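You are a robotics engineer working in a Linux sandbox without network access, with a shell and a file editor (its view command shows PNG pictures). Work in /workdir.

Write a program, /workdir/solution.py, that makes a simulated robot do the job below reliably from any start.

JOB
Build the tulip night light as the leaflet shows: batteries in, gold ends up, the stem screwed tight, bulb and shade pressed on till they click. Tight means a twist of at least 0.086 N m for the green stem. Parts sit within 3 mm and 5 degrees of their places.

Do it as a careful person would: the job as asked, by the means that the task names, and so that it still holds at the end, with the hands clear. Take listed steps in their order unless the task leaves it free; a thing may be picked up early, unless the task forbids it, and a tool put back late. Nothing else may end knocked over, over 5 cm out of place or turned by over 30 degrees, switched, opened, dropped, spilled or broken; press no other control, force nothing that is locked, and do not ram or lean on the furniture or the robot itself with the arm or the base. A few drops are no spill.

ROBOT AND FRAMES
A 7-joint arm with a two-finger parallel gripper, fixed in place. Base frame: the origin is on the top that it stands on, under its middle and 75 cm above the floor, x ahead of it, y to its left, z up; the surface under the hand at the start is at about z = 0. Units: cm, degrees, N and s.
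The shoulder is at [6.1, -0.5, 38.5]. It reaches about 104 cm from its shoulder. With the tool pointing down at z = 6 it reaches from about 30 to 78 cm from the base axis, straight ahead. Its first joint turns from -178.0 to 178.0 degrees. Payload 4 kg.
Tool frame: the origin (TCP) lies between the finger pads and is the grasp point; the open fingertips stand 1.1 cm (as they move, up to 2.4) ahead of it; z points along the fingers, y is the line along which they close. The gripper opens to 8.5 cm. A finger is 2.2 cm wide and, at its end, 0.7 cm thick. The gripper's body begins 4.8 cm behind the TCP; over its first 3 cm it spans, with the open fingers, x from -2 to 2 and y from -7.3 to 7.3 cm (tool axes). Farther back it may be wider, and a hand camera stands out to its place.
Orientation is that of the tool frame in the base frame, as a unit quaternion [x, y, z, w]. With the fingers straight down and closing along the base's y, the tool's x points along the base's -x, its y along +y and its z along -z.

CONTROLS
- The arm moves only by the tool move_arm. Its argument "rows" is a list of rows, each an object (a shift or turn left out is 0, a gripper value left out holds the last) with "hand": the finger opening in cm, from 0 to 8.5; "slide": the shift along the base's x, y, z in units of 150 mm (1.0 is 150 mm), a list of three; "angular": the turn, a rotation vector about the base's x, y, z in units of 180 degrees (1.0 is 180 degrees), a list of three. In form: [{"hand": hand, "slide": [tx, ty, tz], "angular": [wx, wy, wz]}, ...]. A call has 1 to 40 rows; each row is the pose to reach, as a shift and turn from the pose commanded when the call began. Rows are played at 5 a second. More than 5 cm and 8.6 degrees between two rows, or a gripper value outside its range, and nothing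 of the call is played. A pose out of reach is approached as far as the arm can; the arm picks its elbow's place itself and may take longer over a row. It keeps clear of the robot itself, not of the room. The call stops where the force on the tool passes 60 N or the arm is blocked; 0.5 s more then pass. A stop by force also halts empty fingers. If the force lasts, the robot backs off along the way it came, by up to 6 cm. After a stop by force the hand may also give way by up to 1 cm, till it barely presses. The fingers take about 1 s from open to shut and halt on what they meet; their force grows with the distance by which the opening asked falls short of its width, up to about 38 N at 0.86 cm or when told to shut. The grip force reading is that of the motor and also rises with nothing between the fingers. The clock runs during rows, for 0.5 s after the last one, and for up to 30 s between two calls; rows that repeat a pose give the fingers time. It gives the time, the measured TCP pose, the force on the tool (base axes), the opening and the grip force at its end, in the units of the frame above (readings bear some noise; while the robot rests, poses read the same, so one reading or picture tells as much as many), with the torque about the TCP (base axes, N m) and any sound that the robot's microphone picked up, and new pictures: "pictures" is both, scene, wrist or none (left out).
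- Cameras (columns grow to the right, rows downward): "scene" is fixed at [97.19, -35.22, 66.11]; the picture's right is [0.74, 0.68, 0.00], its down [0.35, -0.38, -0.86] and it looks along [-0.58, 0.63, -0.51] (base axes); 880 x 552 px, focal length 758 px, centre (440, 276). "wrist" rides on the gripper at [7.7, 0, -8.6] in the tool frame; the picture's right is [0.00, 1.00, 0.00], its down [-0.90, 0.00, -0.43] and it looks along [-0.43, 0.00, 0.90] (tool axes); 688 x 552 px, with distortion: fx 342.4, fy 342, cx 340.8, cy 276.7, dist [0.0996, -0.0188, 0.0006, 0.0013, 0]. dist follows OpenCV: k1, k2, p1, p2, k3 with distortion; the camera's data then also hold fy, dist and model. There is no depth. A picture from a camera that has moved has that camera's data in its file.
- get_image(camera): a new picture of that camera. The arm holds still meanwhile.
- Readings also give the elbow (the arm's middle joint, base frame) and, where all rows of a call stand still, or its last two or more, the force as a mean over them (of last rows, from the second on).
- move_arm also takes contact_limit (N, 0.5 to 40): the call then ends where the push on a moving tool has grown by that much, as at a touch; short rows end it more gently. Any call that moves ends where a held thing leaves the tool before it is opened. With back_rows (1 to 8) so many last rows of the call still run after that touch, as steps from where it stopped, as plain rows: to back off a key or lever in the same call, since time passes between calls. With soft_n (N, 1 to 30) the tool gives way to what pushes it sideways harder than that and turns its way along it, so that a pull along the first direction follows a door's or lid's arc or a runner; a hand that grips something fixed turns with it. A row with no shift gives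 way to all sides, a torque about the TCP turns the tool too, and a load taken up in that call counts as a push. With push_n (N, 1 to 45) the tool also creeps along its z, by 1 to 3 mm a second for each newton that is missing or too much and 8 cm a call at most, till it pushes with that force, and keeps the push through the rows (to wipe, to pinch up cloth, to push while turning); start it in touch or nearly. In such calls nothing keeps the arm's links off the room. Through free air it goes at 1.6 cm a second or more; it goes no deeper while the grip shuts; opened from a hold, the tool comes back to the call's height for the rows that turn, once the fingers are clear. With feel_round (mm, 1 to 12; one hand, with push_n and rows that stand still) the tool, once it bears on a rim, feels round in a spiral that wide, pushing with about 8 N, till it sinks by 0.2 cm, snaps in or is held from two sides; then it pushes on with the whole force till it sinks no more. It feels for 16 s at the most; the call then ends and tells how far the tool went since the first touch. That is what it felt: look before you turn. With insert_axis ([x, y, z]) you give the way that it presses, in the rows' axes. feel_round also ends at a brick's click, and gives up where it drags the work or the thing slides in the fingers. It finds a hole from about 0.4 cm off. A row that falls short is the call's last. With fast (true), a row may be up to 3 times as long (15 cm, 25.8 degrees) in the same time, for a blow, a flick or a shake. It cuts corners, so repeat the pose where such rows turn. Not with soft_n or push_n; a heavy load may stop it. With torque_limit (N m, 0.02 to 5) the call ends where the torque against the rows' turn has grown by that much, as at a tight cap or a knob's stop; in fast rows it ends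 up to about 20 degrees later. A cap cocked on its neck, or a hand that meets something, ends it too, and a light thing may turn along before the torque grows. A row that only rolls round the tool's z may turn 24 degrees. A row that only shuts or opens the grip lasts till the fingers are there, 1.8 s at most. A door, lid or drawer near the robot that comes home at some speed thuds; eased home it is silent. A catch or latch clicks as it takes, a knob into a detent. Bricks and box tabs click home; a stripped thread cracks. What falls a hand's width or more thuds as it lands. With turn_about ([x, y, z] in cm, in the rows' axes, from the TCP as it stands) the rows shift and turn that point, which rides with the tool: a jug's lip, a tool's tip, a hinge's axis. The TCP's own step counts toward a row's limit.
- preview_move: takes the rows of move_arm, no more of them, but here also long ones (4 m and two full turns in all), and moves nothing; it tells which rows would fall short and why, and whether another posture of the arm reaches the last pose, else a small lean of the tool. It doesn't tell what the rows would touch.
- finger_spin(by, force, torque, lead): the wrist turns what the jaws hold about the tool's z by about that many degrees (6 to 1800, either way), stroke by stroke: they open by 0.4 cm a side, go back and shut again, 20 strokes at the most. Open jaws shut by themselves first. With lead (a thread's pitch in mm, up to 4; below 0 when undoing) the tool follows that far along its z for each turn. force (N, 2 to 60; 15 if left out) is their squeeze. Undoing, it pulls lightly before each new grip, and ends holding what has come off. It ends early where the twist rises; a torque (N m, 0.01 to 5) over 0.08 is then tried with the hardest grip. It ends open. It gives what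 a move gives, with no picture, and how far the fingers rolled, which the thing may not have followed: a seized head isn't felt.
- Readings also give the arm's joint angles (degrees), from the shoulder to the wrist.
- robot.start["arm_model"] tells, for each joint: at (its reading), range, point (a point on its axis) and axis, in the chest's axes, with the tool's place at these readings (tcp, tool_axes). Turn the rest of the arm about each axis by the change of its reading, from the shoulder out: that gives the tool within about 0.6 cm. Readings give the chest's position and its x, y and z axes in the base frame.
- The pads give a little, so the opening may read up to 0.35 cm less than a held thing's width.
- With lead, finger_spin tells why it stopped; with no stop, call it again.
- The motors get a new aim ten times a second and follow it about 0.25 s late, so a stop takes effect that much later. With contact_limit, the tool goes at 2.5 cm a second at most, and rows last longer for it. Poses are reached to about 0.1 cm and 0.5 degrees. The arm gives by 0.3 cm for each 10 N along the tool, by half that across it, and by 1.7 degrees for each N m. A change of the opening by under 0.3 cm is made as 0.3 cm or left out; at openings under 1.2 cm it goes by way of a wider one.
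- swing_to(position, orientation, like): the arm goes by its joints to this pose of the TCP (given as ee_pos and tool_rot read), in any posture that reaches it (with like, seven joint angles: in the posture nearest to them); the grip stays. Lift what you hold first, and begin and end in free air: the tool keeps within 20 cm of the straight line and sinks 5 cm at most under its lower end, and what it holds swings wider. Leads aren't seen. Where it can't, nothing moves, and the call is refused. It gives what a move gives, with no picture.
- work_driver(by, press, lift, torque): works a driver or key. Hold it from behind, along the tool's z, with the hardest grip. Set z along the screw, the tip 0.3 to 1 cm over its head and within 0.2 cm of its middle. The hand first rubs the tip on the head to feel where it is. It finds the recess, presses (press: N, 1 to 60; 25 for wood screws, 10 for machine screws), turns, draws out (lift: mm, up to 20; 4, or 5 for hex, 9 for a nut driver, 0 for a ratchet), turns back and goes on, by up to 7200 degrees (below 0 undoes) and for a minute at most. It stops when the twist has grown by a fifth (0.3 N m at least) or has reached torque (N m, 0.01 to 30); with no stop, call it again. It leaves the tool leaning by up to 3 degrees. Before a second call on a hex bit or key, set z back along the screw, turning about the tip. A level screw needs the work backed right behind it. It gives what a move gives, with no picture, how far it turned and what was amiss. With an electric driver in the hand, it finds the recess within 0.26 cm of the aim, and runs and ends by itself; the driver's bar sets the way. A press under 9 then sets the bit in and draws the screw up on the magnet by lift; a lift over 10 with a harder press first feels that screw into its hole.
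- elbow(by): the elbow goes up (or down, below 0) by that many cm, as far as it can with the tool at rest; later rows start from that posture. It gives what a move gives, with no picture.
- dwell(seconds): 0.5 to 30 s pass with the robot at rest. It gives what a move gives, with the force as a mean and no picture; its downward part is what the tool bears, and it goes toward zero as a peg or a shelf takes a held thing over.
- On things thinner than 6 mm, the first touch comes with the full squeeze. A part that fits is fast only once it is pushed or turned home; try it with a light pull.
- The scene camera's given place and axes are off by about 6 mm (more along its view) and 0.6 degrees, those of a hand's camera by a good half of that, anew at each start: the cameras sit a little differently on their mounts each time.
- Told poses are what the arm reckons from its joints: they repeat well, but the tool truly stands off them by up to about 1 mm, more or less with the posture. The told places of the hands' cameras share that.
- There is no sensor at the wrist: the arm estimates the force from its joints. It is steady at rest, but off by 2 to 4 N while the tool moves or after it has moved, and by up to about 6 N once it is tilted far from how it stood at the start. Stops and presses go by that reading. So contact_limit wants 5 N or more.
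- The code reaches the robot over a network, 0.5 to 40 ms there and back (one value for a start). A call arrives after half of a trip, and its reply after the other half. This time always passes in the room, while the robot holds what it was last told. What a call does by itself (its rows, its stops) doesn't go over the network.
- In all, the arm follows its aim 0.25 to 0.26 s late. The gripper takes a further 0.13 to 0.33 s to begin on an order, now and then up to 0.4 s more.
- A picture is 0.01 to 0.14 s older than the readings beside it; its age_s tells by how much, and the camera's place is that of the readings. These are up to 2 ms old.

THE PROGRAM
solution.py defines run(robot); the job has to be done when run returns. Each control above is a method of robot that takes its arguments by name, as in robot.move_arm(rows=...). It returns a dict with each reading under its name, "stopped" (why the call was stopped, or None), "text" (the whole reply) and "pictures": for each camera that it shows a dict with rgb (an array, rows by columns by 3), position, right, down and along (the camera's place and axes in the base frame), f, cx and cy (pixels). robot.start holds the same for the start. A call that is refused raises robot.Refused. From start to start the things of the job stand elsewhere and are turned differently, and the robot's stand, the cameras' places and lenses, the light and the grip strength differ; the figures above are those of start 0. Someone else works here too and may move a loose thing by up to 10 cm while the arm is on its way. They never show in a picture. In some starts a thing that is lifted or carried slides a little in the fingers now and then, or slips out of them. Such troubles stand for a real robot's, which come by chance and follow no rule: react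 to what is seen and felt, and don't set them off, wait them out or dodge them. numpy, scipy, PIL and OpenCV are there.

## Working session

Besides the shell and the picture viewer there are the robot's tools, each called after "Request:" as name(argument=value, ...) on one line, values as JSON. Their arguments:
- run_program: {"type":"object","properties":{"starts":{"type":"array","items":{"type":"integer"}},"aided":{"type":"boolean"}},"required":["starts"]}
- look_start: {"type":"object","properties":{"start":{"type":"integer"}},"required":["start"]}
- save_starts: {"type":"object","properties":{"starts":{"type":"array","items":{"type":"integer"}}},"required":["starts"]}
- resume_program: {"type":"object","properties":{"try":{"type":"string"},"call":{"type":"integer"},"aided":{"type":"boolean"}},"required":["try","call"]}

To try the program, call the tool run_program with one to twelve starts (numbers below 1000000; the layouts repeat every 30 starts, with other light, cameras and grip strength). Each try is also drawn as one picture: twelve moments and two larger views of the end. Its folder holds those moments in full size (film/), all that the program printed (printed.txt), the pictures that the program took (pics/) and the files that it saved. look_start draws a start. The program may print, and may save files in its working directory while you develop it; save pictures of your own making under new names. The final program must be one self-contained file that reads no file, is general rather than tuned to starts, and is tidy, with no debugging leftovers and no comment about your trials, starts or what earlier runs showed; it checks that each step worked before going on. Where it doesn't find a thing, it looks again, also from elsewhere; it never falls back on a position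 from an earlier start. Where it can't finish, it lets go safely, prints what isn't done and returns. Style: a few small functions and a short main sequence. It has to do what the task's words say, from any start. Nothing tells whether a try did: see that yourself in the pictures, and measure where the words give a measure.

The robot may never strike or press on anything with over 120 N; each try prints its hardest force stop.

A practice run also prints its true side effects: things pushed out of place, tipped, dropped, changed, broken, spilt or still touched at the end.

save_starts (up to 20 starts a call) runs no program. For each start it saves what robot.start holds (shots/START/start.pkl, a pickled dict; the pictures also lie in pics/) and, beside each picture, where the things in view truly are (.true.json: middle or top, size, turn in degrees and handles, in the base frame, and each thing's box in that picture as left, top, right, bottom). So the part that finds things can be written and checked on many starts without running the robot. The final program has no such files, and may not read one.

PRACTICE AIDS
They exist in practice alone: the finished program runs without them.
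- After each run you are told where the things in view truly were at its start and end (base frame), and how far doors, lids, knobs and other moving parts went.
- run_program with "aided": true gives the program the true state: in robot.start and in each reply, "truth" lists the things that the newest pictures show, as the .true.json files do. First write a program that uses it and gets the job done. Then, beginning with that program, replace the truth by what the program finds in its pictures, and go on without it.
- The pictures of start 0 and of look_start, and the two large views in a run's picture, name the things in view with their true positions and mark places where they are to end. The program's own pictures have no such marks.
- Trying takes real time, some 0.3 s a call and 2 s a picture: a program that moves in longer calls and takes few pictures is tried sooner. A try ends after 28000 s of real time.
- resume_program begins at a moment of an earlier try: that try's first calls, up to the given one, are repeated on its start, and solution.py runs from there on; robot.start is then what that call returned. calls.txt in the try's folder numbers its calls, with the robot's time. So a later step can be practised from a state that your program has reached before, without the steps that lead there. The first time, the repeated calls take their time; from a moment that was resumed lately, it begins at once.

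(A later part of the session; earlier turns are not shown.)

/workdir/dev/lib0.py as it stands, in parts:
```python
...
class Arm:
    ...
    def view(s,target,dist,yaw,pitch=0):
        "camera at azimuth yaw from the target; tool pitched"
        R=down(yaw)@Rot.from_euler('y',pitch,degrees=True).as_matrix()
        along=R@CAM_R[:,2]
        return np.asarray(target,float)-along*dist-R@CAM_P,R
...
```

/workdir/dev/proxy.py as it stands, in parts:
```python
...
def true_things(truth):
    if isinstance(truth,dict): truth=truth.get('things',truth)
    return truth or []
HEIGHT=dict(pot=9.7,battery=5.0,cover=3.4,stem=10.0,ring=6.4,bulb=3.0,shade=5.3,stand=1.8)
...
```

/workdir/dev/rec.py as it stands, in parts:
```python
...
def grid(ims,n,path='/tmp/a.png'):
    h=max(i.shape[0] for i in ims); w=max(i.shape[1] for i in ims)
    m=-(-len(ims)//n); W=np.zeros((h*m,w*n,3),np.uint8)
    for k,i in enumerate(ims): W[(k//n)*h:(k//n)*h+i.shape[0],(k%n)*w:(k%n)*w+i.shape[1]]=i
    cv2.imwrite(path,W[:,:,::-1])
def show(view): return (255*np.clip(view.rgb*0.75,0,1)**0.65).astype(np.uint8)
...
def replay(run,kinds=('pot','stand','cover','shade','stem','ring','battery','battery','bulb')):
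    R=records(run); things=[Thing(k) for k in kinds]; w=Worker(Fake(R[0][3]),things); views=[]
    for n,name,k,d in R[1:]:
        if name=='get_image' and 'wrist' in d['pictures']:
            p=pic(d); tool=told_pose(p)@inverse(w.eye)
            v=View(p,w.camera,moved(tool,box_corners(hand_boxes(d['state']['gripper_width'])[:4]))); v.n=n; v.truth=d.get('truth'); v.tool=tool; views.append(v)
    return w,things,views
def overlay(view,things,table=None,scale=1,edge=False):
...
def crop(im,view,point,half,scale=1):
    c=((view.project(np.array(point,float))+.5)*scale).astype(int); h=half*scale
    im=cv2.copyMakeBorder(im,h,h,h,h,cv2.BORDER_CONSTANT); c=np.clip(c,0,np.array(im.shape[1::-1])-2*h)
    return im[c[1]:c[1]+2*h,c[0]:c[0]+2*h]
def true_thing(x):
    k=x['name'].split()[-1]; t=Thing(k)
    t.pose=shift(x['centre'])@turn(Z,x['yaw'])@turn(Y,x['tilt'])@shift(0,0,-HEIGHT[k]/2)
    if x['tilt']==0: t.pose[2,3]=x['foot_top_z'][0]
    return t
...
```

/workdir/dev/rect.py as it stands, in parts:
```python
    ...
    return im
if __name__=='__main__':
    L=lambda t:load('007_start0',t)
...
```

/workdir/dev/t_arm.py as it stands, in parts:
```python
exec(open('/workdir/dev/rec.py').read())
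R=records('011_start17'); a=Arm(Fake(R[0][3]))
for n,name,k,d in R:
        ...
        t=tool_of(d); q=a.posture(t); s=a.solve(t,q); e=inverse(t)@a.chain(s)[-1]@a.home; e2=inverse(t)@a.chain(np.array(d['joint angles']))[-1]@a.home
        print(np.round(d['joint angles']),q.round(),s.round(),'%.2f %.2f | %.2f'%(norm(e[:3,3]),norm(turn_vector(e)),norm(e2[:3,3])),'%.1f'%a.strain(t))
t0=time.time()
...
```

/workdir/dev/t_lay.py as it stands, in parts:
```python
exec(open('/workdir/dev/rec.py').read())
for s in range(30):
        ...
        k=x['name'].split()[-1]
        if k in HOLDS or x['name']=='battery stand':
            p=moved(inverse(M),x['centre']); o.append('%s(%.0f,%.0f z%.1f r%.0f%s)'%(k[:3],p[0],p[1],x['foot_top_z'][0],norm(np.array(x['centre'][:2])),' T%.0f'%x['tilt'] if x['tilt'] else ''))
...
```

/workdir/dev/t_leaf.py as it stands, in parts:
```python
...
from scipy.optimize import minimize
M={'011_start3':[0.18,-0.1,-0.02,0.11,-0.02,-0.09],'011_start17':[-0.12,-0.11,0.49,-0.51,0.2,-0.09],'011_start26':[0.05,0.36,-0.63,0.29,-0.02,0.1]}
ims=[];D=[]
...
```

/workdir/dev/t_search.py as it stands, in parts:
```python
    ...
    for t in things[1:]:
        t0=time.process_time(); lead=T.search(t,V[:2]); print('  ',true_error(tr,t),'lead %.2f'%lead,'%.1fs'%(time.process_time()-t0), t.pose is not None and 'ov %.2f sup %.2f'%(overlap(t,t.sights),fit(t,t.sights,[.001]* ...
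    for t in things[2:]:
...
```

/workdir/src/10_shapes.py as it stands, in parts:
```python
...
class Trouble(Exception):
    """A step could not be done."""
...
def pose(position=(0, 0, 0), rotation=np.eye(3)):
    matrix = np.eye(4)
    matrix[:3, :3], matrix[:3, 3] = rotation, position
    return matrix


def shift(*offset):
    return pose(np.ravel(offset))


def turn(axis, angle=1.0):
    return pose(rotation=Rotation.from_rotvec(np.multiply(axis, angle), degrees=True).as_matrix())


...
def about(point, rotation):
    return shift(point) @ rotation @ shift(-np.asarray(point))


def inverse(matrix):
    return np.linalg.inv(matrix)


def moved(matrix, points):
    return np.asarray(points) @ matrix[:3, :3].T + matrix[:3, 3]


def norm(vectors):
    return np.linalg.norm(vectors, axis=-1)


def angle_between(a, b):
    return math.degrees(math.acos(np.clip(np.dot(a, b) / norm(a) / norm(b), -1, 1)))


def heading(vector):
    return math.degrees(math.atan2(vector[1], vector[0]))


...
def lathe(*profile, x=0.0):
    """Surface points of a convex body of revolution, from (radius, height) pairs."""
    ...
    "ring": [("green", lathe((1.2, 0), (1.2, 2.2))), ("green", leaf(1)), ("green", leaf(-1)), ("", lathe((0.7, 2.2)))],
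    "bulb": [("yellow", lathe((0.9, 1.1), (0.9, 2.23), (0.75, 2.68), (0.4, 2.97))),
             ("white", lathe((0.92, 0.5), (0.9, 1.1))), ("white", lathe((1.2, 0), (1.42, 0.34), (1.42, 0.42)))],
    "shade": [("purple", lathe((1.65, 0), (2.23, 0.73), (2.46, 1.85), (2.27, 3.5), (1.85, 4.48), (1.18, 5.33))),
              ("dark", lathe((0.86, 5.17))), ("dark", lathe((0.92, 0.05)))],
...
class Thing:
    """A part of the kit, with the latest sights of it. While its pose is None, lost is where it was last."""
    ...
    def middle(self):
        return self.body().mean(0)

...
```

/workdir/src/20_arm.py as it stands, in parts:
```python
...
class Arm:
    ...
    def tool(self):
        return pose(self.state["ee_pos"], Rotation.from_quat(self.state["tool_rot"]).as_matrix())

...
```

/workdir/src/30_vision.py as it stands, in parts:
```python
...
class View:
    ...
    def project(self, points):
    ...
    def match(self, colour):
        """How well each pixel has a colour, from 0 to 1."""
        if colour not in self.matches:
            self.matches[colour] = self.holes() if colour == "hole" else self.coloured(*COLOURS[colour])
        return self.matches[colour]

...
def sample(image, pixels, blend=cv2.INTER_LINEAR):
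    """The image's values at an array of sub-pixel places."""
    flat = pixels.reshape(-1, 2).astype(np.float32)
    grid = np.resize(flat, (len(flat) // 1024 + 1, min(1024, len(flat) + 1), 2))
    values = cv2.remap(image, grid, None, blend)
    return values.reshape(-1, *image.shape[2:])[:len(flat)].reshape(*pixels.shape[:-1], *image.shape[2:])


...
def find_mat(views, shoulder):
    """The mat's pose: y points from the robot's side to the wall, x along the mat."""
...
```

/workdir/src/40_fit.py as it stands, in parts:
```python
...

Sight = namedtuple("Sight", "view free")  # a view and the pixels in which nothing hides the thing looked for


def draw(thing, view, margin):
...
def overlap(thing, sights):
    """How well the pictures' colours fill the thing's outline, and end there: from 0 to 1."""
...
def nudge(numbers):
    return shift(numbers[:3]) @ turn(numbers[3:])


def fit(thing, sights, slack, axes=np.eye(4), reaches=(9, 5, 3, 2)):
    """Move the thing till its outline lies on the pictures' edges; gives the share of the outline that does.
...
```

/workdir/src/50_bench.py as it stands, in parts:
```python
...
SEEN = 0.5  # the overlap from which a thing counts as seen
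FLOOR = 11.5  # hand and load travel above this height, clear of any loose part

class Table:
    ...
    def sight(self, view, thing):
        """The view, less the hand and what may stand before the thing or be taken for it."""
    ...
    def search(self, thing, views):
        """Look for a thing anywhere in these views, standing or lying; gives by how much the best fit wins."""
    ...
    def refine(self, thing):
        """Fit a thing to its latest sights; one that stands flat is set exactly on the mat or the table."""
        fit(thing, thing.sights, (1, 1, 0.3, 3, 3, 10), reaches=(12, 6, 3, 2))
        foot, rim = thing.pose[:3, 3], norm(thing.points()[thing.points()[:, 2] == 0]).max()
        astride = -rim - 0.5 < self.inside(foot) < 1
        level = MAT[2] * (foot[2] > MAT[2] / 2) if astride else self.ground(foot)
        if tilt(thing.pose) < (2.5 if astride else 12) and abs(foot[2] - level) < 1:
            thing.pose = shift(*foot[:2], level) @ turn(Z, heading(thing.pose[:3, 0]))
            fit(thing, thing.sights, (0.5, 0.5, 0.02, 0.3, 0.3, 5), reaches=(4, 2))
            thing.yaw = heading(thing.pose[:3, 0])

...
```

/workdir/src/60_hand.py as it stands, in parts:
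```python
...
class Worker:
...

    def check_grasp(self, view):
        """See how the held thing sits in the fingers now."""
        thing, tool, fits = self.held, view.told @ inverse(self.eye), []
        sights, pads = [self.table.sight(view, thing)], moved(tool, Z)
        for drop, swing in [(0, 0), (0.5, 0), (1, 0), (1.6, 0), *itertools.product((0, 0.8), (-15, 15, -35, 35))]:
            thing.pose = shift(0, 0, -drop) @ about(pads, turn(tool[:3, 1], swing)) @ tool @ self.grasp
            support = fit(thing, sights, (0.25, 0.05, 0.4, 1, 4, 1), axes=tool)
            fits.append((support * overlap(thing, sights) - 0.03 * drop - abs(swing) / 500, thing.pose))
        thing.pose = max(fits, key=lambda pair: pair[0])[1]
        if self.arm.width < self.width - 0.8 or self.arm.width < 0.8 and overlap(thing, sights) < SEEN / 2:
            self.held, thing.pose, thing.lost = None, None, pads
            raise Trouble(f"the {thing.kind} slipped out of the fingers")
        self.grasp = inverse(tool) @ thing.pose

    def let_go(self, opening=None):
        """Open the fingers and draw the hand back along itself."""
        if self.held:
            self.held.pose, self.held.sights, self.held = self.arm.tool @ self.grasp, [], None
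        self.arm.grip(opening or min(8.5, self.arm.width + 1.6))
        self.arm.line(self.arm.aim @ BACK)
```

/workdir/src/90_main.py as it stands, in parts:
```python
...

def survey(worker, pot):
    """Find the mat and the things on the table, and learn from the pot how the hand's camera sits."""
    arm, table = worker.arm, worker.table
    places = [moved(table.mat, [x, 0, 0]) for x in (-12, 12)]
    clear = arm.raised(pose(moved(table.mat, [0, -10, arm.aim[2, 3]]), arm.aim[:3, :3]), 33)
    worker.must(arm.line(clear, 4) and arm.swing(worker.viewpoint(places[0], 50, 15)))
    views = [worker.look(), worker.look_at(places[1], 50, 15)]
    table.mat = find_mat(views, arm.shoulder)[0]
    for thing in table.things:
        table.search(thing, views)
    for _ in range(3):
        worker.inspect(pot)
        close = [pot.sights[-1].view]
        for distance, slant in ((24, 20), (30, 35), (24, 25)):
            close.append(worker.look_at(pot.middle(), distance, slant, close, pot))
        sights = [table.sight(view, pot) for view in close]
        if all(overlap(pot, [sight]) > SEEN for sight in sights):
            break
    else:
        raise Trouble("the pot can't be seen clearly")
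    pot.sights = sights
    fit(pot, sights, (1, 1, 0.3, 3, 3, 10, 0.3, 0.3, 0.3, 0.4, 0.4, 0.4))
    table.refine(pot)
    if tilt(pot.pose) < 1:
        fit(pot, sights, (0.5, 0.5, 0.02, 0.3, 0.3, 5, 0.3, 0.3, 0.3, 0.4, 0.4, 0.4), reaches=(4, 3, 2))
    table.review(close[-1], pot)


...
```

```bash
cd /workdir; cat runs/014_start2/log.txt | sed -e 's/mean force: [^|]*//' -e "s/'force': 15, 'torque': 0.13, //" | cut -c1-230
```

```text
1 move_arm {'rows': 1, 'pictures': 'both'} t243 [63.16 30.38 17.38] F [-1.0, 1.8, 2.4] w1.16 q [27, 59, 1, 54, -3, 68, -75] 
    start M [-0.1, 0.14, 0.07] axis [ -1.34   1.49 -57.27] ('stem', [63.1, 30.4, 14.6], -15.0, 1) ('pot', [63.0, 30.4, 5.5], 72.0, 1)
2 move_arm {'rows': 2} t244 [63.19 30.26 17.29] F [0.2, 0.6, 0.9] w2.15 q [27, 59, 1, 54, -3, 68, -75] 
3 move_arm {'rows': 2} t245 [63.04 30.57 17.39] F [-0.6, -1.3, 0.5] w2.15 q [29, 58, 2, 55, -2, 67, -76] 
    centred M [0.09, -0.21, 0.13] axis [ -0.06   0.15 -57.3 ] ('stem', [63.0, 30.5, 14.6], -15.0, 0) ('pot', [63.0, 30.5, 5.5], 72.0, 0)
4 finger_spin {'by': 120, 'lead': 1} t261 [63.05 30.43 17.4 ] F [0.2, -0.6, 0.3] w1.83 q [29, 58, 3, 55, -3, 67, -75] | fingers rolled: 120.0 | strokes: 3
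    spun M [0.04, 0.27, 0.04] axis [ -0.1    0.05 -57.3 ] ('stem', [63.0, 30.5, 14.6], -135.0, 0) ('pot', [63.0, 30.5, 5.5], 72.0, 0)
5 move_arm {'rows': 2} t262 [63.05 30.43 17.39] F [0.1, -0.6, 0.3] w1.83 q [29, 58, 3, 55, -3, 67, -75] 
    centred M [0.05, 0.26, 0.05] axis [ -0.1    0.05 -57.3 ] ('stem', [63.0, 30.5, 14.6], -135.0, 0) ('pot', [63.0, 30.5, 5.5], 72.0, 0)
6 finger_spin {'by': 120, 'lead': 4} t279 [63.01 30.48 17.37] F [0.3, -0.1, -1.1] w1.83 q [30, 58, 5, 56, -5, 67, -75] | fingers rolled: 120.0 | strokes: 3
    spun M [-0.08, 0.14, 0.16] axis [ -0.01   0.26 -57.3 ] ('stem', [63.0, 30.5, 14.5], 104.0, 0) ('pot', [63.0, 30.5, 5.5], 72.0, 0)
7 move_arm {'rows': 2} t280 [63.01 30.49 17.36] F [-0.3, -0.2, -0.5] w1.83 q [30, 58, 5, 55, -4, 67, -75] 
    centred M [-0.04, 0.03, 0.03] axis [  0.31  -0.14 -57.3 ] ('stem', [63.0, 30.5, 14.5], 104.0, 0) ('pot', [63.0, 30.5, 5.5], 72.0, 0)
8 finger_spin {'by': 150, 'lead': 4} t297 [63.02 30.47 17.29] F [1.1, 1.6, 0.6] w1.83 q [33, 58, 13, 55, -12, 68, -101] | fingers rolled: 150.0 | strokes: 3
    spun M [-0.33, 0.19, -0.07] axis [  0.02  -0.16 -57.3 ] ('stem', [63.0, 30.5, 14.5], -46.0, 0) ('pot', [63.0, 30.5, 5.5], 72.0, 0)
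9 move_arm {'rows': 6} t299 [62.94 30.49 17.32] F [0.1, -0.1, -0.2] w1.83 q [31, 58, 6, 55, -6, 67, -74] 
    centred M [-0.19, 0.1, 0.01] axis [  0.01  -0.26 -57.3 ] ('stem', [63.0, 30.5, 14.5], -46.0, 0) ('pot', [63.0, 30.5, 5.5], 72.0, 0)
10 finger_spin {'by': 180, 'lead': 4} t318 [62.99 30.53 17.23] F [-0.3, -0.8, -0.7] w1.83 q [31, 58, 8, 55, -7, 67, -73] | fingers rolled: 180.0 | strokes: 3
    spun M [0.03, 0.03, 0.09] axis [  0.16  -0.2  -57.3 ] ('stem', [63.0, 30.5, 14.4], 134.0, 0) ('pot', [63.0, 30.5, 5.5], 72.0, 0)
11 move_arm {'rows': 2} t319 [62.95 30.51 17.35] F [-0.3, -0.3, -2.7] w1.83 q [31, 58, 8, 55, -7, 67, -73] 
    centred M [0.03, 0.06, 0.08] axis [  0.16  -0.2  -57.3 ] ('stem', [63.0, 30.5, 14.4], 134.0, 0) ('pot', [63.0, 30.5, 5.5], 72.0, 0)
12 finger_spin {'by': 240, 'lead': 4} t339 [62.97 30.53 17.23] F [0.8, -0.6, 0.3] w1.83 q [37, 59, 22, 56, -20, 68, -126] | fingers rolled: 240.0 | strokes: 3
    spun M [0.03, 0.11, -0.2] axis [  0.07  -0.09 -57.3 ] ('stem', [63.0, 30.5, 14.4], -106.0, 0) ('pot', [63.0, 30.5, 5.5], 72.0, 0)
13 move_arm {'rows': 9} t342 [63.   30.48 17.42] F [-0.9, 0.2, 0.1] w1.83 q [32, 58, 9, 55, -8, 67, -73] 
    centred M [-0.22, 0.02, -0.09] axis [  0.   -0.  -57.3] ('stem', [63.0, 30.5, 14.4], -106.0, 0) ('pot', [63.0, 30.5, 5.5], 72.0, 0)
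14 finger_spin {'by': 240, 'lead': 4} t362 [63.03 30.62 17.24] F [0.1, -0.7, -0.8] w1.83 q [37, 59, 22, 56, -21, 68, -126] | fingers rolled: 240.0 | strokes: 3
    spun M [0.11, 0.11, -0.1] axis [  0.12   0.23 -57.3 ] ('stem', [63.0, 30.5, 14.3], 14.0, 0) ('pot', [63.0, 30.5, 5.5], 72.0, 0)
15 move_arm {'rows': 10} t364 [63.01 30.47 17.41] F [0.9, 0.3, -0.5] w1.83 q [32, 58, 10, 55, -9, 67, -72] 
    centred M [-0.16, 0.19, -0.16] axis [  0.01  -0.26 -57.3 ] ('stem', [63.0, 30.5, 14.3], 14.0, 0) ('pot', [63.0, 30.5, 5.5], 72.0, 0)
16 finger_spin {'by': 240, 'lead': 4} t384 [62.94 30.58 17.31] F [0.0, 0.8, 0.6] w1.83 q [37, 59, 23, 56, -21, 69, -126] | fingers rolled: 240.0 | strokes: 3
    spun M [-0.35, 0.2, 0.05] axis [  0.    0.  -57.3] ('stem', [63.0, 30.5, 14.2], 133.0, 0) ('pot', [63.0, 30.5, 5.5], 71.0, 0)
17 move_arm {'rows': 10} t387 [62.98 30.47 17.34] F [1.3, 0.4, 0.4] w1.83 q [32, 58, 10, 55, -9, 67, -72] 
    centred M [-0.04, 0.27, -0.09] axis [  0.07  -0.41 -57.3 ] ('stem', [63.0, 30.5, 14.2], 133.0, 0) ('pot', [63.0, 30.5, 5.5], 71.0, 0)
18 finger_spin {'by': 240, 'lead': 4} t413 [62.98 30.62 17.29] F [-0.2, 0.3, 0.2] w1.83 q [27, 59, -4, 54, 4, 67, -13] | fingers rolled: 158.0 | strokes: 4 | stopped: the twist at the wrist rose to the torque asked for
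    spun M [-0.16, -0.1, 0.03] axis [ -0.21  -0.15 -57.3 ] ('stem', [62.9, 30.6, 14.2], -35.0, 0) ('pot', [62.9, 30.6, 5.5], 69.0, 0)
19 move_arm {'rows': 10} t416 [63.04 30.48 17.4 ] F [1.0, 0.1, 0.0] w1.83 q [32, 58, 11, 55, -10, 67, -72] 
    centred M [-0.22, 0.28, -0.05] axis [  0.06  -0.15 -57.3 ] ('stem', [62.9, 30.6, 14.2], -35.0, 0) ('pot', [62.9, 30.6, 5.5], 69.0, 0)
20 finger_spin {'by': 240, 'lead': 4} t427 [63.02 30.43 17.38] F [-0.9, -0.6, 0.3] w1.83 q [32, 58, 11, 56, -10, 67, -73] | fingers rolled: 1.0 | strokes: 2 | stopped: the twist at the wrist rose to the torque asked for
    spun M [0.08, -0.03, 0.0] axis [  0.1   -0.05 -57.3 ] ('stem', [62.9, 30.6, 14.2], -37.0, 0) ('pot', [62.9, 30.6, 5.5], 69.0, 0)
21 move_arm {'rows': 2} t428 [62.96 30.51 17.39] F [0.4, 0.4, 0.1] w1.83 q [32, 58, 11, 55, -10, 67, -72] 
    centred M [0.04, 0.03, -0.1] axis [  0.1   -0.05 -57.3 ] ('stem', [62.9, 30.6, 14.2], -37.0, 0) ('pot', [62.9, 30.6, 5.5], 69.0, 0)
22 finger_spin {'by': 240, 'lead': 4} t440 [63.06 30.38 17.36] F [-0.1, -0.8, -1.3] w1.83 q [32, 58, 11, 56, -10, 67, -73] | fingers rolled: 1.0 | strokes: 2 | stopped: the twist at the wrist rose to the torque asked for
    spun M [-0.05, -0.06, 0.06] axis [  0.1   -0.05 -57.3 ] ('stem', [62.9, 30.6, 14.2], -37.0, 0) ('pot', [62.9, 30.6, 5.5], 69.0, 0)
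23 move_arm {'rows': 2} t440 [63.01 30.46 17.36] F [-0.7, 0.6, -0.1] w1.83 q [32, 58, 11, 56, -10, 67, -72] 
    centred M [-0.34, -0.02, 0.12] axis [  0.1   -0.05 -57.3 ] ('stem', [62.9, 30.6, 14.2], -37.0, 0) ('pot', [62.9, 30.6, 5.5], 69.0, 0)
24 finger_spin {'by': 240, 'lead': 4} t452 [62.99 30.46 17.36] F [0.1, 0.6, -0.3] w1.83 q [32, 58, 11, 56, -10, 67, -73] | fingers rolled: 2.0 | strokes: 2 | stopped: the twist at the wrist rose to the torque asked for
    spun M [-0.27, 0.04, -0.06] axis [  0.16  -0.2  -57.3 ] ('stem', [62.9, 30.6, 14.2], -37.0, 0) ('pot', [62.9, 30.6, 5.5], 69.0, 0)
25 move_arm {'rows': 2} t453 [62.96 30.47 17.42] F [-0.5, 0.4, -0.6] w1.83 q [32, 58, 10, 56, -10, 67, -71] 
    centred M [-0.2, -0.1, 0.0] axis [  0.05   0.1  -57.3 ] ('stem', [62.9, 30.6, 14.2], -37.0, 0) ('pot', [62.9, 30.6, 5.5], 69.0, 0)
26 finger_spin {'by': 240, 'lead': 4} t464 [62.93 30.54 17.34] F [0.1, 0.1, 0.3] w1.83 q [32, 58, 11, 55, -10, 67, -73] | fingers rolled: 1.0 | strokes: 2 | stopped: the twist at the wrist rose to the torque asked for
    spun M [-0.03, 0.14, -0.01] axis [ -0.1    0.05 -57.3 ] ('stem', [62.9, 30.6, 14.2], -38.0, 0) ('pot', [62.9, 30.6, 5.5], 69.0, 0)
```

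```bash
cd /workdir && cat > dev/t_held.py <<'E'
exec(open('/workdir/dev/rec.py').read())
import re
def held_views(run):
    "views with the kind held, from the log"
    L=open(f'/workdir/runs/{run}/log.txt').read().split('\n'); out={}; n=None
    for l in L:
        m=re.match(r'(\d+) picture',l)
        if m: n=int(m[1])
        m=re.match(r"  >> check_grasp \('(\w+)",l)
        if m: out[n]=m[1]
    return out
def mount_of(run):
    for l in open(f'/workdir/runs/{run}/log.txt'):
        m=re.search(r"mount \[(.*?)\] \[(.*?)\]",l)
        if m: return nudge(np.array((m[1]+' '+m[2]).split(),float))
if __name__=='__main__':
    run=sys.argv[1]; w,things,V=replay(run); w.camera.mount=mount_of(run); H=held_views(run); ims=[]
    print(H)
    for v in V:
        if v.n in map(int,sys.argv[2:]):
            x=[x for x in true_things(v.truth) if x['name'].endswith(H[v.n])]; x=min(x,key=lambda x:norm(x['centre']-v.tool[:3,3]))
            t=true_thing(x); t.pose=shift(x['centre'])@turn(Z,x['yaw'])@shift(0,0,-HEIGHT[t.kind]/2)
            ims.append(crop(overlay(v,[t],w.table,3,True),v,t.middle(),75,3))
    grid(ims,3)
E
python3 dev/t_held.py 012_start21 24 63 90 94 99 130 172 175 197
```

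```text
{23: 'battery', 27: 'battery', 29: 'battery', 47: 'battery', 51: 'battery', 55: 'battery', 72: 'cover', 75: 'cover', 77: 'cover', 94: 'stem', 97: 'stem', 99: 'stem', 105: 'stem', 107: 'stem', 130: 'ring', 133: 'ring', 135: 'ring', 141: 'ring', 143: 'ring', 175: 'bulb', 178: 'bulb', 180: 'bulb', 182: 'bulb', 185: 'bulb', 200: 'bulb', 203: 'bulb', 205: 'bulb', 207: 'bulb', 210: 'bulb', 226: 'bulb', 229: 'bulb', 231: 'bulb', 233: 'bulb', 236: 'bulb', 252: 'bulb', 255: 'bulb', 257: 'bulb', 259: 'bulb', 262: 'bulb', 276: 'bulb', 279: 'bulb', 281: 'bulb', 283: 'bulb', 286: 'bulb', 301: 'bulb', 304: 'bulb', 306: 'bulb', 308: 'bulb', 311: 'bulb', 327: 'bulb', 330: 'bulb', 332: 'bulb', 334: 'bulb', 337: 'bulb', 352: 'bulb', 355: 'bulb', 357: 'bulb', 359: 'bulb', 362: 'bulb'}Traceback (most recent call last):
  File "/workdir/dev/t_held.py", line 21, in <module>
    x=[x for x in true_things(v.truth) if x['name'].endswith(H[v.n])]; x=min(x,key=lambda x:norm(x['centre']-v.tool[:3,3]))
                                                             ~^^^^^
KeyError: 63
```

```bash
cd /workdir && sed -i 's/^    print(H)$//' dev/t_held.py && python3 dev/t_held.py 012_start21 23 29 72 94 99 130 175 200 226
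```

```text
(no output)
```

View /tmp/a.png

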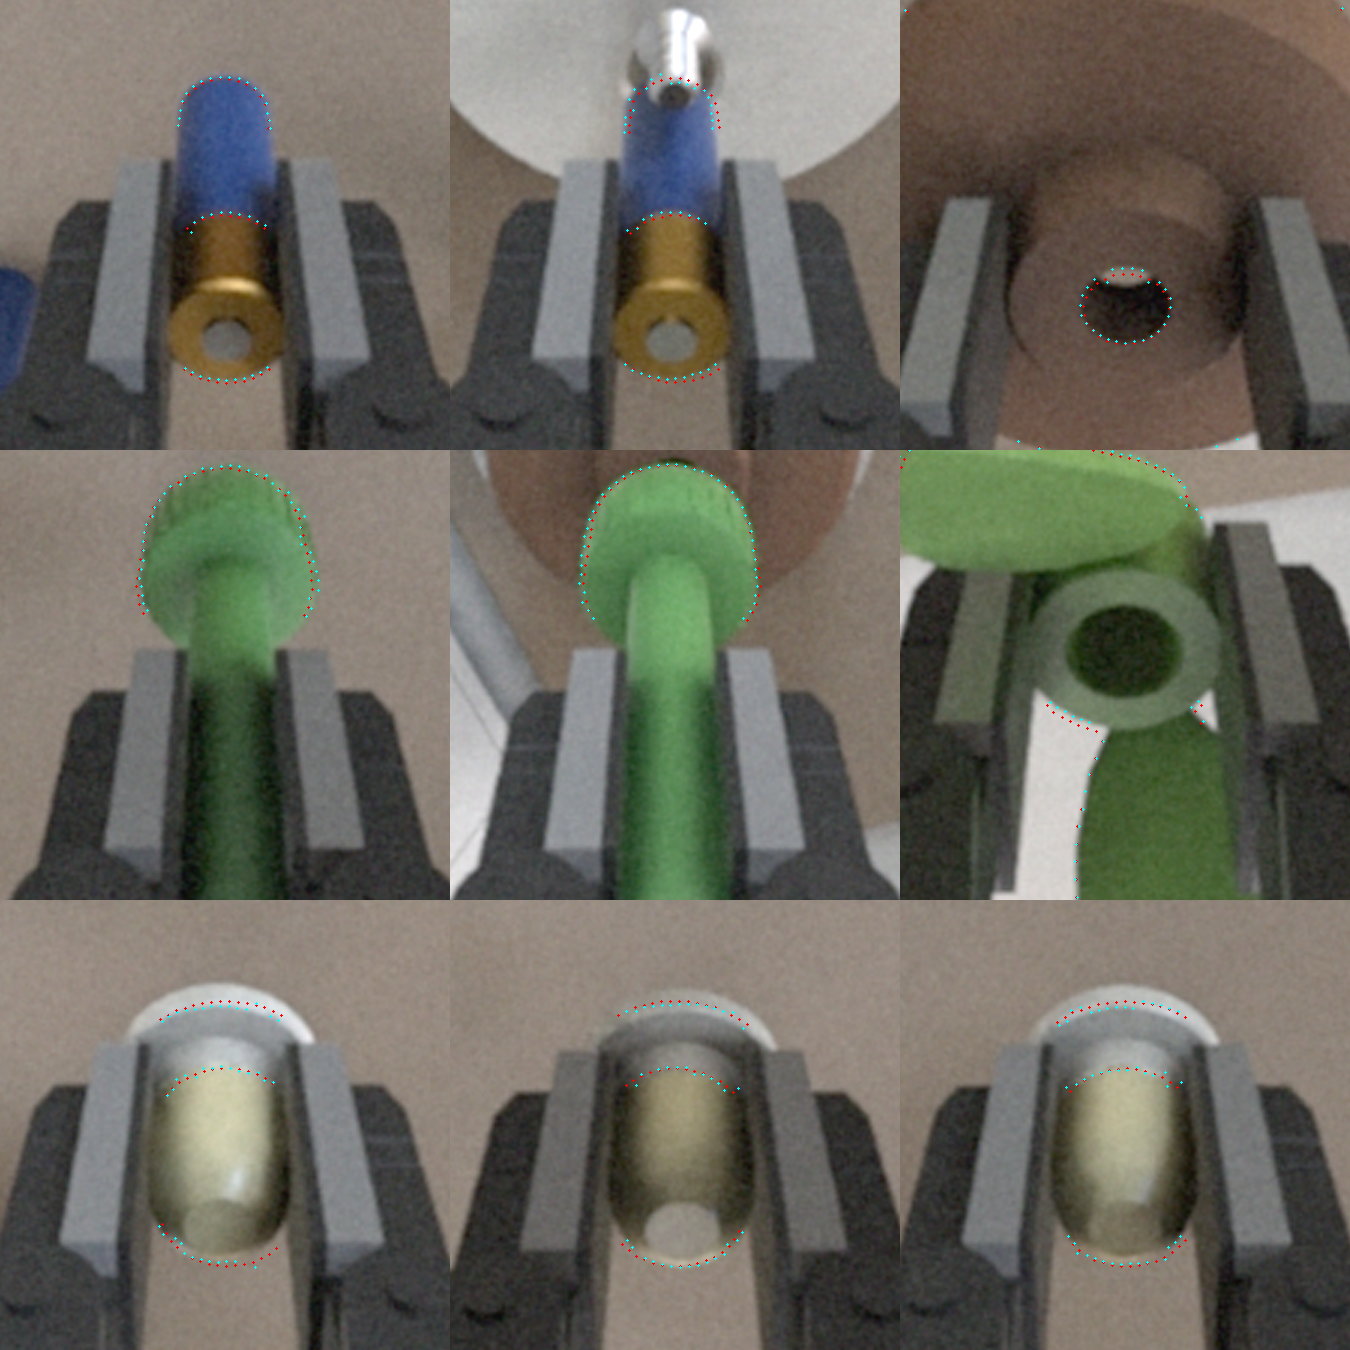

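```bash
cd /workdir && python3 - <<'E'
p='/workdir/src/10_shapes.py'; s=open(p).read()
old=s[s.index('    "bulb": [("yellow"'):s.index('    "shade": [("purple"')]
new='''    "bulb": [("yellow", lathe((0.9, 1.1), (0.9, 2.1), (0.45, 3.0))), ("white", lathe((0.9, 0.5), (0.9, 1.1))),
             ("white", lathe((1.47, 0.5))), ("cream", lathe((1.47, 0), (1.47, 0.45)))],
'''
s=s.replace(old,new); open(p,'w').write(s)
E
cat > /tmp/v.py <<'E'
__name__='x'
exec(open('/workdir/dev/t_held.py').read())
ims=[]
for run in ('012_start21','011_start3','011_start17','011_start26','012_start2'):
    w,things,V=replay(run); T=w.table; T.mat,_=find_mat(V[:2],w.arm.shoulder); pot=things[0]
    if run[:3]=='012': w.camera.mount=mount_of(run)
    else:
        T.search(pot,V[:2]); fit(pot,[T.sight(v,pot) for v in V[:5]],(1,1,.3,3,3,10,.3,.3,.3,.4,.4,.4)); T.refine(pot); fit(pot,[T.sight(v,pot) for v in V[:5]],(.5,.5,.02,.3,.3,5,.3,.3,.3,.4,.4,.4))
    c=[]
    for v in V:
        for x in true_things(v.truth):
            if x['name'].endswith('bulb') and x['tilt']==0:
                d=norm(x['centre']-v.pose[:3,3])
                if d<29 and norm(v.project(np.array(x['centre']))-v.centre)<200: c.append((v,x))
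    for v,x in c[:4]:
        t=true_thing(x); ims.append(crop(overlay(v,[t],T,4,True),v,t.middle(),42,4))
        p=t.pose.copy(); s=[T.sight(v,t)]; sup=fit(t,s,(.5,.5,.001,.01,.01,.01)); print(run,v.n,t.pose[:3,3]-p[:3,3],'%.2f %.2f'%(sup,overlap(t,s)))
grid(ims,4)
E
python3 /tmp/v.py
```

```text
012_start21 7 [0.11 0.05 0.  ] 0.55 0.95
012_start21 9 [ 0.04  0.09 -0.  ] 0.61 0.97
012_start21 13 [0.09 0.2  0.  ] 0.53 0.97
012_start21 55 [0.04 0.16 0.  ] 0.49 0.98
011_start3 54 [ 0.04  0.01 -0.  ] 0.61 0.99
011_start3 60 [ 0.02 -0.07  0.  ] 0.55 0.98
011_start3 63 [0.02 0.03 0.  ] 0.53 0.95
011_start17 60 [-0.05  0.06  0.  ] 0.48 0.88
011_start17 63 [-0.1   0.03 -0.  ] 0.66 0.99
011_start26 60 [0.03 0.01 0.  ] 0.51 0.82
011_start26 63 [-0.03  0.05 -0.  ] 0.63 0.99
012_start2 180 [0.13 0.27 0.  ] 0.49 0.80
012_start2 204 [0.15 0.18 0.  ] 0.30 0.42
012_start2 213 [0.07 0.14 0.  ] 0.63 0.93
012_start2 229 [0.13 0.17 0.  ] 0.54 0.85
```

View /tmp/a.png

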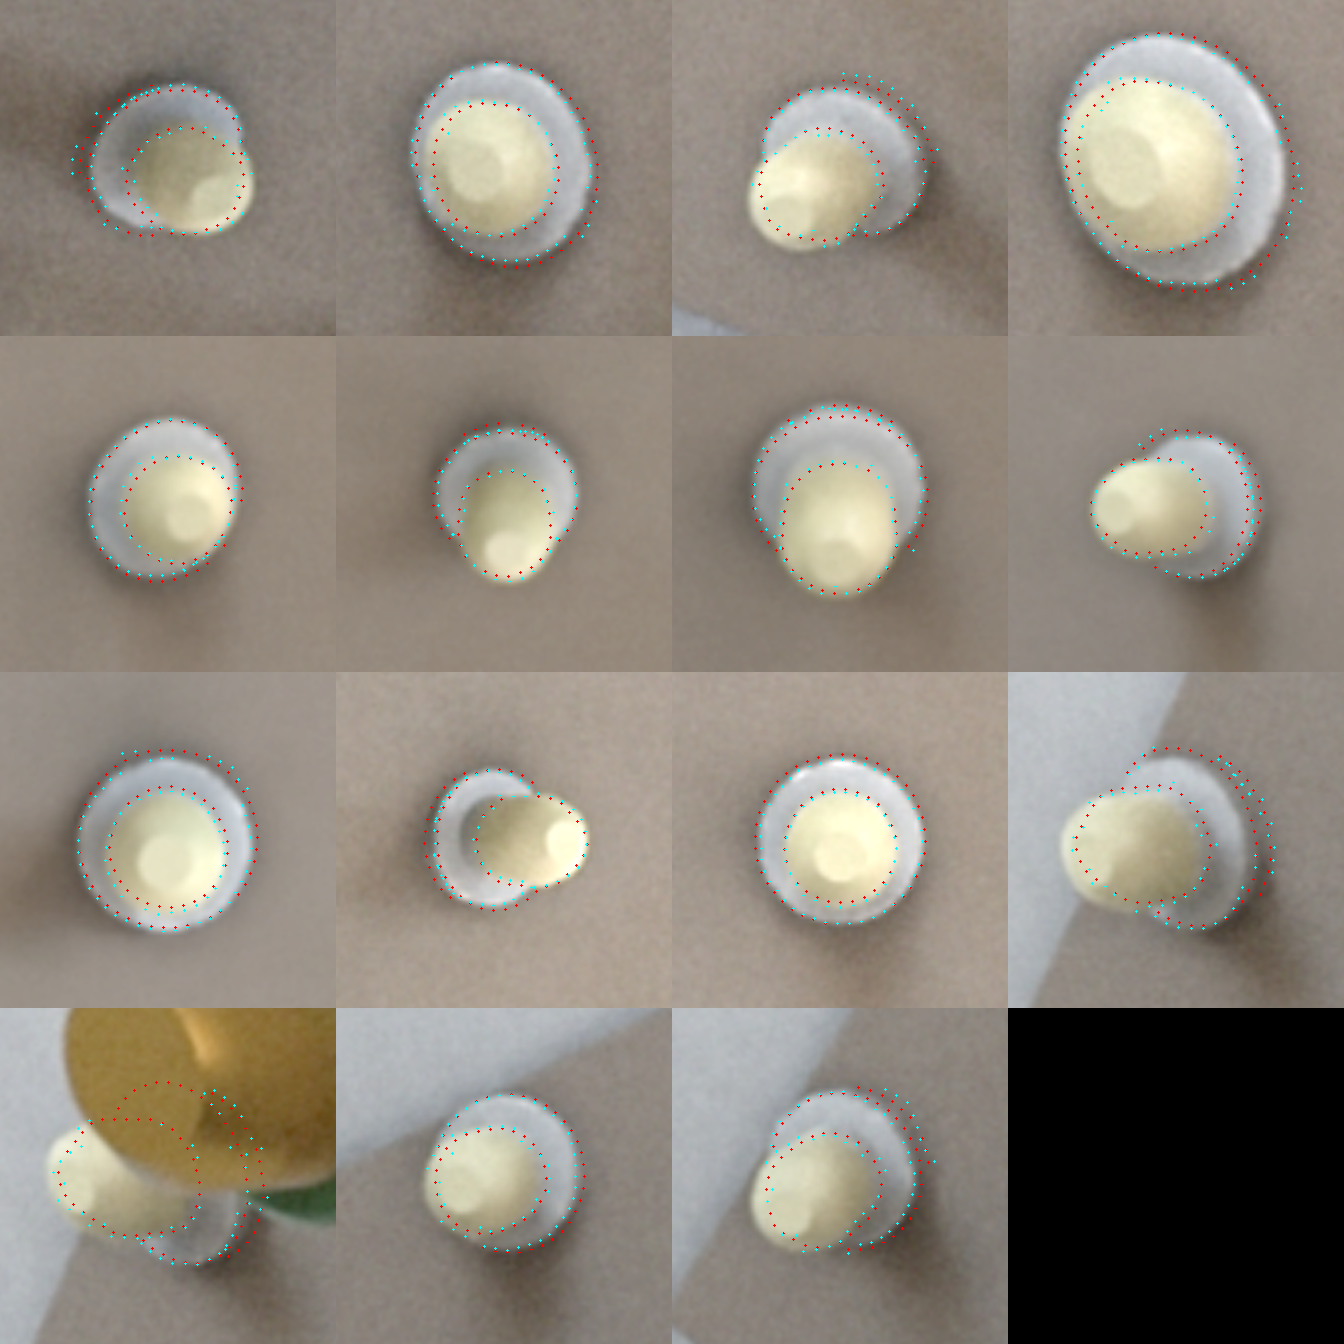

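```bash
cd /workdir && python3 - <<'E'
p='/workdir/src/10_shapes.py'; s=open(p).read()
old=s[s.index('    "bulb": [("yellow"'):s.index('    "shade": [("purple"')]
new='''    "bulb": [("yellow", lathe((0.9, 1.1), (0.9, 2.23), (0.73, 2.68), (0.42, 2.98))),
             ("white", lathe((0.9, 0.5), (0.9, 1.1))), ("white", lathe((1.35, 0), (1.41, 0.48)))],
'''
s=s.replace(old,new); open(p,'w').write(s)

p='/workdir/src/60_hand.py'; s=open(p).read()
old=s[s.index('    def check_grasp'):s.index('    def let_go')]
new='''    def check_grasp(self, view):
        """See whether the held thing has slid down in the fingers, swung between them or left them."""
        thing, tool, fits = self.held, view.told @ inverse(self.eye), []
        sights, pads = [self.table.sight(view, thing)], moved(tool, Z)
        level = turn(Z, heading(tool[:3, 1]) - 90)
        for drop, swing in itertools.product((0, 0.6, 1.3), (0, -12, 12, -25, 25, -45, 45)):
            thing.pose = shift(0, 0, -drop) @ about(pads, turn(tool[:3, 1], swing)) @ tool @ self.grasp
            slack = (0.05, FIXED, 0.4, FIXED, 2, FIXED) if swing else (FIXED, FIXED, 0.4, FIXED, FIXED, FIXED)
            support = fit(thing, sights, slack, axes=level)
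            fits.append((support * overlap(thing, sights) - 0.03 * drop - 0.25 * bool(swing), thing.pose))
        thing.pose = max(fits, key=lambda pair: pair[0])[1]
        if self.arm.width < self.width - 0.8 or self.arm.width < 0.8 and overlap(thing, sights) < SEEN / 2:
            self.held, thing.pose, thing.lost = None, None, pads
            raise Trouble(f"the {thing.kind} slipped out of the fingers")
        self.grasp = inverse(tool) @ thing.pose

'''
s=s.replace(old,new); open(p,'w').write(s)
p='/workdir/src/40_fit.py'; s=open(p).read()
s=s.replace('''in which nothing hides the thing looked for
''','''in which nothing hides the thing looked for
FIXED = 0.001  # as slack: no room to move
''')
open(p,'w').write(s)
p='/workdir/src/50_bench.py'; s=open(p).read()
s=s.replace("(0.5, 0.5, 0.02, 0.3, 0.3, 5), reaches=(4, 2))","FLAT, reaches=(4, 2))")
s=s.replace("(1, 1, 0.3, 3, 3, 10), reaches=(12","LOOSE, reaches=(12")
s=s.replace('''FLOOR = 11.5''','''LOOSE, FLAT = (1, 1, 0.3, 3, 3, 10), (0.5, 0.5, FIXED, FIXED, FIXED, 5)  # slack of a thing on the table
FLOOR = 11.5''')
open(p,'w').write(s)
p='/workdir/src/90_main.py'; s=open(p).read()
s=s.replace("(1, 1, 0.3, 3, 3, 10, 0.3, 0.3, 0.3, 0.4, 0.4, 0.4))","LOOSE + MOUNT)")
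s=s.replace("(0.5, 0.5, 0.02, 0.3, 0.3, 5, 0.3, 0.3, 0.3, 0.4, 0.4, 0.4), ","FLAT + MOUNT, ")
s=s.replace('''def survey(''','''MOUNT = (0.3, 0.3, 0.3, 0.4, 0.4, 0.4)  # slack of the hand's camera on its mount


def survey(''')
open(p,'w').write(s)
E
python3 /tmp/v.py
cat > dev/t_grasp.py <<'E'
__name__='x'
exec(open('/workdir/dev/t_held.py').read())
for run in sys.argv[1:]:
    w,things,V=replay(run); w.camera.mount=mount_of(run); H=held_views(run); w.table.things=[]
    for v in V:
        if v.n not in H: continue
        x=[x for x in true_things(v.truth) if x['name'].endswith(H[v.n])]; x=min(x,key=lambda x:norm(x['centre']-v.tool[:3,3]))
        if angle_between(v.tool[:3,2],-Z)>5: continue
        t=Thing(H[v.n]); t.pose=shift(x['centre'])@turn(Z,x['yaw'])@shift(0,0,-HEIGHT[t.kind]/2)
        g=inverse(v.tool)@t.pose; g[:2,3]=g[0,3],0; o=[]
        for dz in (0,-.5,-1):
            w.held,w.grasp,w.width=t,shift(0,0,dz)@g,0; w.check_grasp(v); o.append('%5.2f %3.0f'%(w.grasp[2,3]-g[2,3],angle_between(w.grasp[:3,2],g[:3,2])))
        s=[w.table.sight(v,t)]
        print(run,v.n,t.kind,o,'ov %.2f sup %.2f'%(overlap(t,s),fit(t,s,[.001]*6,reaches=(2,))))
E
python3 dev/t_grasp.py 012_start21 012_start2
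```

```text
012_start21 7 [ 0.11  0.07 -0.  ] 0.76 0.97
012_start21 9 [0.04 0.08 0.  ] 0.80 0.98
012_start21 13 [0.05 0.14 0.  ] 0.72 0.99
012_start21 55 [0.04 0.09 0.  ] 0.72 0.99
011_start3 54 [0.08 0.02 0.  ] 0.71 0.99
011_start3 60 [ 0.04 -0.03 -0.  ] 0.74 0.98
011_start3 63 [ 0.07 -0.02  0.  ] 0.76 0.99
011_start17 60 [-0.1   0.05 -0.  ] 0.67 0.97
011_start17 63 [-0.11  0.03  0.  ] 0.85 0.99
011_start26 60 [ 0.01  0.02 -0.  ] 0.68 0.98
011_start26 63 [-0.04  0.06  0.  ] 0.86 0.99
012_start2 180 [ 0.13  0.28 -0.  ] 0.64 0.94
012_start2 204 [0.14 0.22 0.  ] 0.37 0.52
012_start2 213 [0.05 0.11 0.  ] 0.73 0.95
012_start2 229 [0.13 0.14 0.  ] 0.70 0.93
012_start21 23 battery [' 0.05   0', ' 0.05   0', ' 0.05   0'] ov 0.86 sup 0.75
012_start21 27 battery [' 0.13   0', ' 0.13   0', ' 0.13   0'] ov 0.90 sup 0.64
012_start21 29 battery [' 0.06   0', ' 0.06   0', ' 0.06   0'] ov 0.80 sup 0.61
012_start21 47 battery [' 0.10   0', ' 0.10   0', ' 0.11   0'] ov 0.80 sup 0.69
012_start21 51 battery [' 0.01   0', ' 0.02   0', ' 0.02   0'] ov 0.84 sup 0.65
012_start21 55 battery ['-0.02   0', '-0.02   0', '-0.02   0'] ov 0.88 sup 0.75
012_start21 72 cover [' 0.02   0', ' 0.02   0', ' 0.02   0'] ov 0.94 sup 0.65
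012_start21 75 cover ['-0.00   0', ' 0.00   0', ' 0.00   0'] ov 0.92 sup 0.58
012_start21 77 cover [' 0.05   0', ' 0.06   0', ' 0.06   0'] ov 0.91 sup 0.50
012_start21 94 stem ['-0.01   0', '-0.01   0', '-0.01   0'] ov 0.93 sup 0.58
012_start21 97 stem [' 0.04   0', ' 0.03   0', ' 0.03   0'] ov 0.95 sup 0.64
012_start21 99 stem [' 0.08   0', ' 0.05   0', ' 0.05   0'] ov 0.92 sup 0.56
012_start21 105 stem [' 0.13   0', ' 0.09   0', ' 0.07   0'] ov 0.91 sup 0.54
012_start21 107 stem ['-0.23   0', '-0.28   0', '-0.32   0'] ov 0.80 sup 0.51
012_start21 130 ring [' 0.04   0', ' 0.04   0', ' 0.05   0'] ov 0.95 sup 0.56
012_start21 133 ring ['-0.04   0', '-0.05   0', '-0.05   0'] ov 0.98 sup 0.55
012_start21 135 ring [' 0.16   0', ' 0.15   0', ' 0.15   0'] ov 0.90 sup 0.56
012_start21 141 ring [' 0.09   0', ' 0.10   0', ' 0.10   0'] ov 0.98 sup 0.62
012_start21 143 ring [' 0.04   0', ' 0.05   0', ' 0.06   0'] ov 0.90 sup 0.64
012_start21 175 bulb [' 0.18   0', ' 0.18   0', ' 0.19   0'] ov 0.87 sup 0.47
012_start21 200 bulb [' 0.01   0', ' 0.10   0', ' 0.00   0'] ov 0.57 sup 0.43
012_start21 226 bulb [' 0.16   0', ' 0.16   0', ' 0.16   0'] ov 0.79 sup 0.52
012_start21 252 bulb [' 0.15   0', ' 0.15   0', ' 0.14   0'] ov 0.56 sup 0.58
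012_start21 276 bulb [' 0.22   0', ' 0.21   0', ' 0.22   0'] ov 0.86 sup 0.47
012_start21 301 bulb [' 0.10   0', ' 0.09   0', ' 0.09   0'] ov 0.55 sup 0.52
012_start21 327 bulb [' 0.16   0', ' 0.16   0', ' 0.16   0'] ov 0.85 sup 0.53
012_start21 337 bulb [' 0.30   0', '-0.01   0', ' 0.20  11'] ov 0.94 sup 0.65
012_start21 352 bulb [' 0.09   0', ' 0.09   0', ' 0.09   0'] ov 0.84 sup 0.51
012_start2 22 battery ['-0.16   0', '-0.15   0', '-0.15   0'] ov 0.85 sup 0.53
012_start2 26 battery ['-0.12   0', '-0.11   0', '-0.10   0'] ov 0.78 sup 0.51
012_start2 30 battery ['-0.15   0', '-0.14   0', '-0.12   0'] ov 0.73 sup 0.46
012_start2 48 battery ['-0.06   0', '-0.06   0', '-0.06   0'] ov 0.85 sup 0.58
012_start2 52 battery ['-0.06   0', '-0.06   0', '-0.06   0'] ov 0.78 sup 0.58
012_start2 54 battery ['-0.16   0', '-0.16   0', '-0.15   0'] ov 0.61 sup 0.42
012_start2 71 cover ['-0.10   0', '-0.10   0', '-0.09   0'] ov 0.92 sup 0.65
012_start2 101 cover ['-0.17   0', '-0.16   0', '-0.15   0'] ov 0.78 sup 0.61
012_start2 104 cover ['-0.08   0', '-0.08   0', '-0.08   0'] ov 0.93 sup 0.62
012_start2 106 cover ['-0.16   0', '-0.15   0', '-0.15   0'] ov 0.92 sup 0.64
012_start2 123 stem ['-0.15   0', '-0.15   0', '-0.15   0'] ov 0.98 sup 0.57
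012_start2 138 stem ['-0.14   0', '-0.14   0', '-0.14   0'] ov 0.96 sup 0.51
012_start2 141 stem ['-0.10   0', '-0.10   0', '-0.11   0'] ov 0.96 sup 0.61
012_start2 143 stem ['-0.06   0', '-0.07   0', '-0.44   0'] ov 0.81 sup 0.37
012_start2 149 stem ['-0.08   0', '-0.32   0', '-0.40   0'] ov 0.84 sup 0.44
012_start2 151 stem ['-0.03   0', '-0.04   0', '-0.06   0'] ov 0.95 sup 0.51
```

```bash
cd /workdir && cat > /tmp/v.py <<'E'
__name__='x'
exec(open('/workdir/dev/t_held.py').read())
ims=[]
for run in ('012_start21','011_start3','011_start17','011_start26','012_start2'):
    w,things,V=replay(run); k=0
    for v in V:
        for x in true_things(v.truth):
            if x['name']=='battery stand' and norm(v.project(np.array(x['centre']))-v.centre)<230 and k<4:
                k+=1; t=true_thing(x); pts=moved(t.pose,[[-4,1.3,1.8],[0,0,1.8],[4,-1.3,1.8]])
                rgb=np.median(sample(cv2.GaussianBlur(v.rgb,(0,0),1.5),v.project(pts)),axis=0); r,g,b=np.log(rgb)
                print(run,v.n,'hue %.0f sat %.2f light %.2f'%(heading([r-g,g-b]),math.hypot(r-g,g-b),rgb.mean()),'ov %.2f'%overlap(t,[w.table.sight(v,t)]))
                ims.append(crop(show(v),v,t.middle(),110))
grid(ims,5)
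E
python3 /tmp/v.py
```

```text
012_start21 3 hue 56 sat 0.40 light 0.59 ov 0.72
012_start21 7 hue 57 sat 0.40 light 0.52 ov 0.46
012_start21 9 hue 100 sat 0.18 light 0.44 ov 0.84
012_start21 11 hue 54 sat 0.37 light 0.63 ov 0.50
011_start3 3 hue 57 sat 0.41 light 0.56 ov 0.77
011_start3 9 hue 54 sat 0.34 light 0.66 ov 0.32
011_start3 12 hue 53 sat 0.34 light 0.60 ov 0.23
011_start3 30 hue 60 sat 0.50 light 0.52 ov 0.86
011_start17 3 hue 61 sat 0.51 light 0.54 ov 0.90
011_start17 9 hue 61 sat 0.49 light 0.57 ov 0.92
011_start17 12 hue 55 sat 0.34 light 0.66 ov 0.43
011_start17 30 hue 61 sat 0.50 light 0.52 ov 0.98
011_start26 3 hue 60 sat 0.50 light 0.58 ov 0.91
011_start26 9 hue 59 sat 0.45 light 0.65 ov 0.79
011_start26 12 hue 54 sat 0.37 light 0.64 ov 0.29
011_start26 30 hue 59 sat 0.49 light 0.67 ov 0.91
012_start2 3 hue 55 sat 0.38 light 0.59 ov 0.51
012_start2 15 hue 95 sat 0.04 light 0.34 ov 0.35
012_start2 18 hue 65 sat 0.02 light 0.20 ov 0.00
012_start2 40 hue 99 sat 0.14 light 0.33 ov 0.57
```

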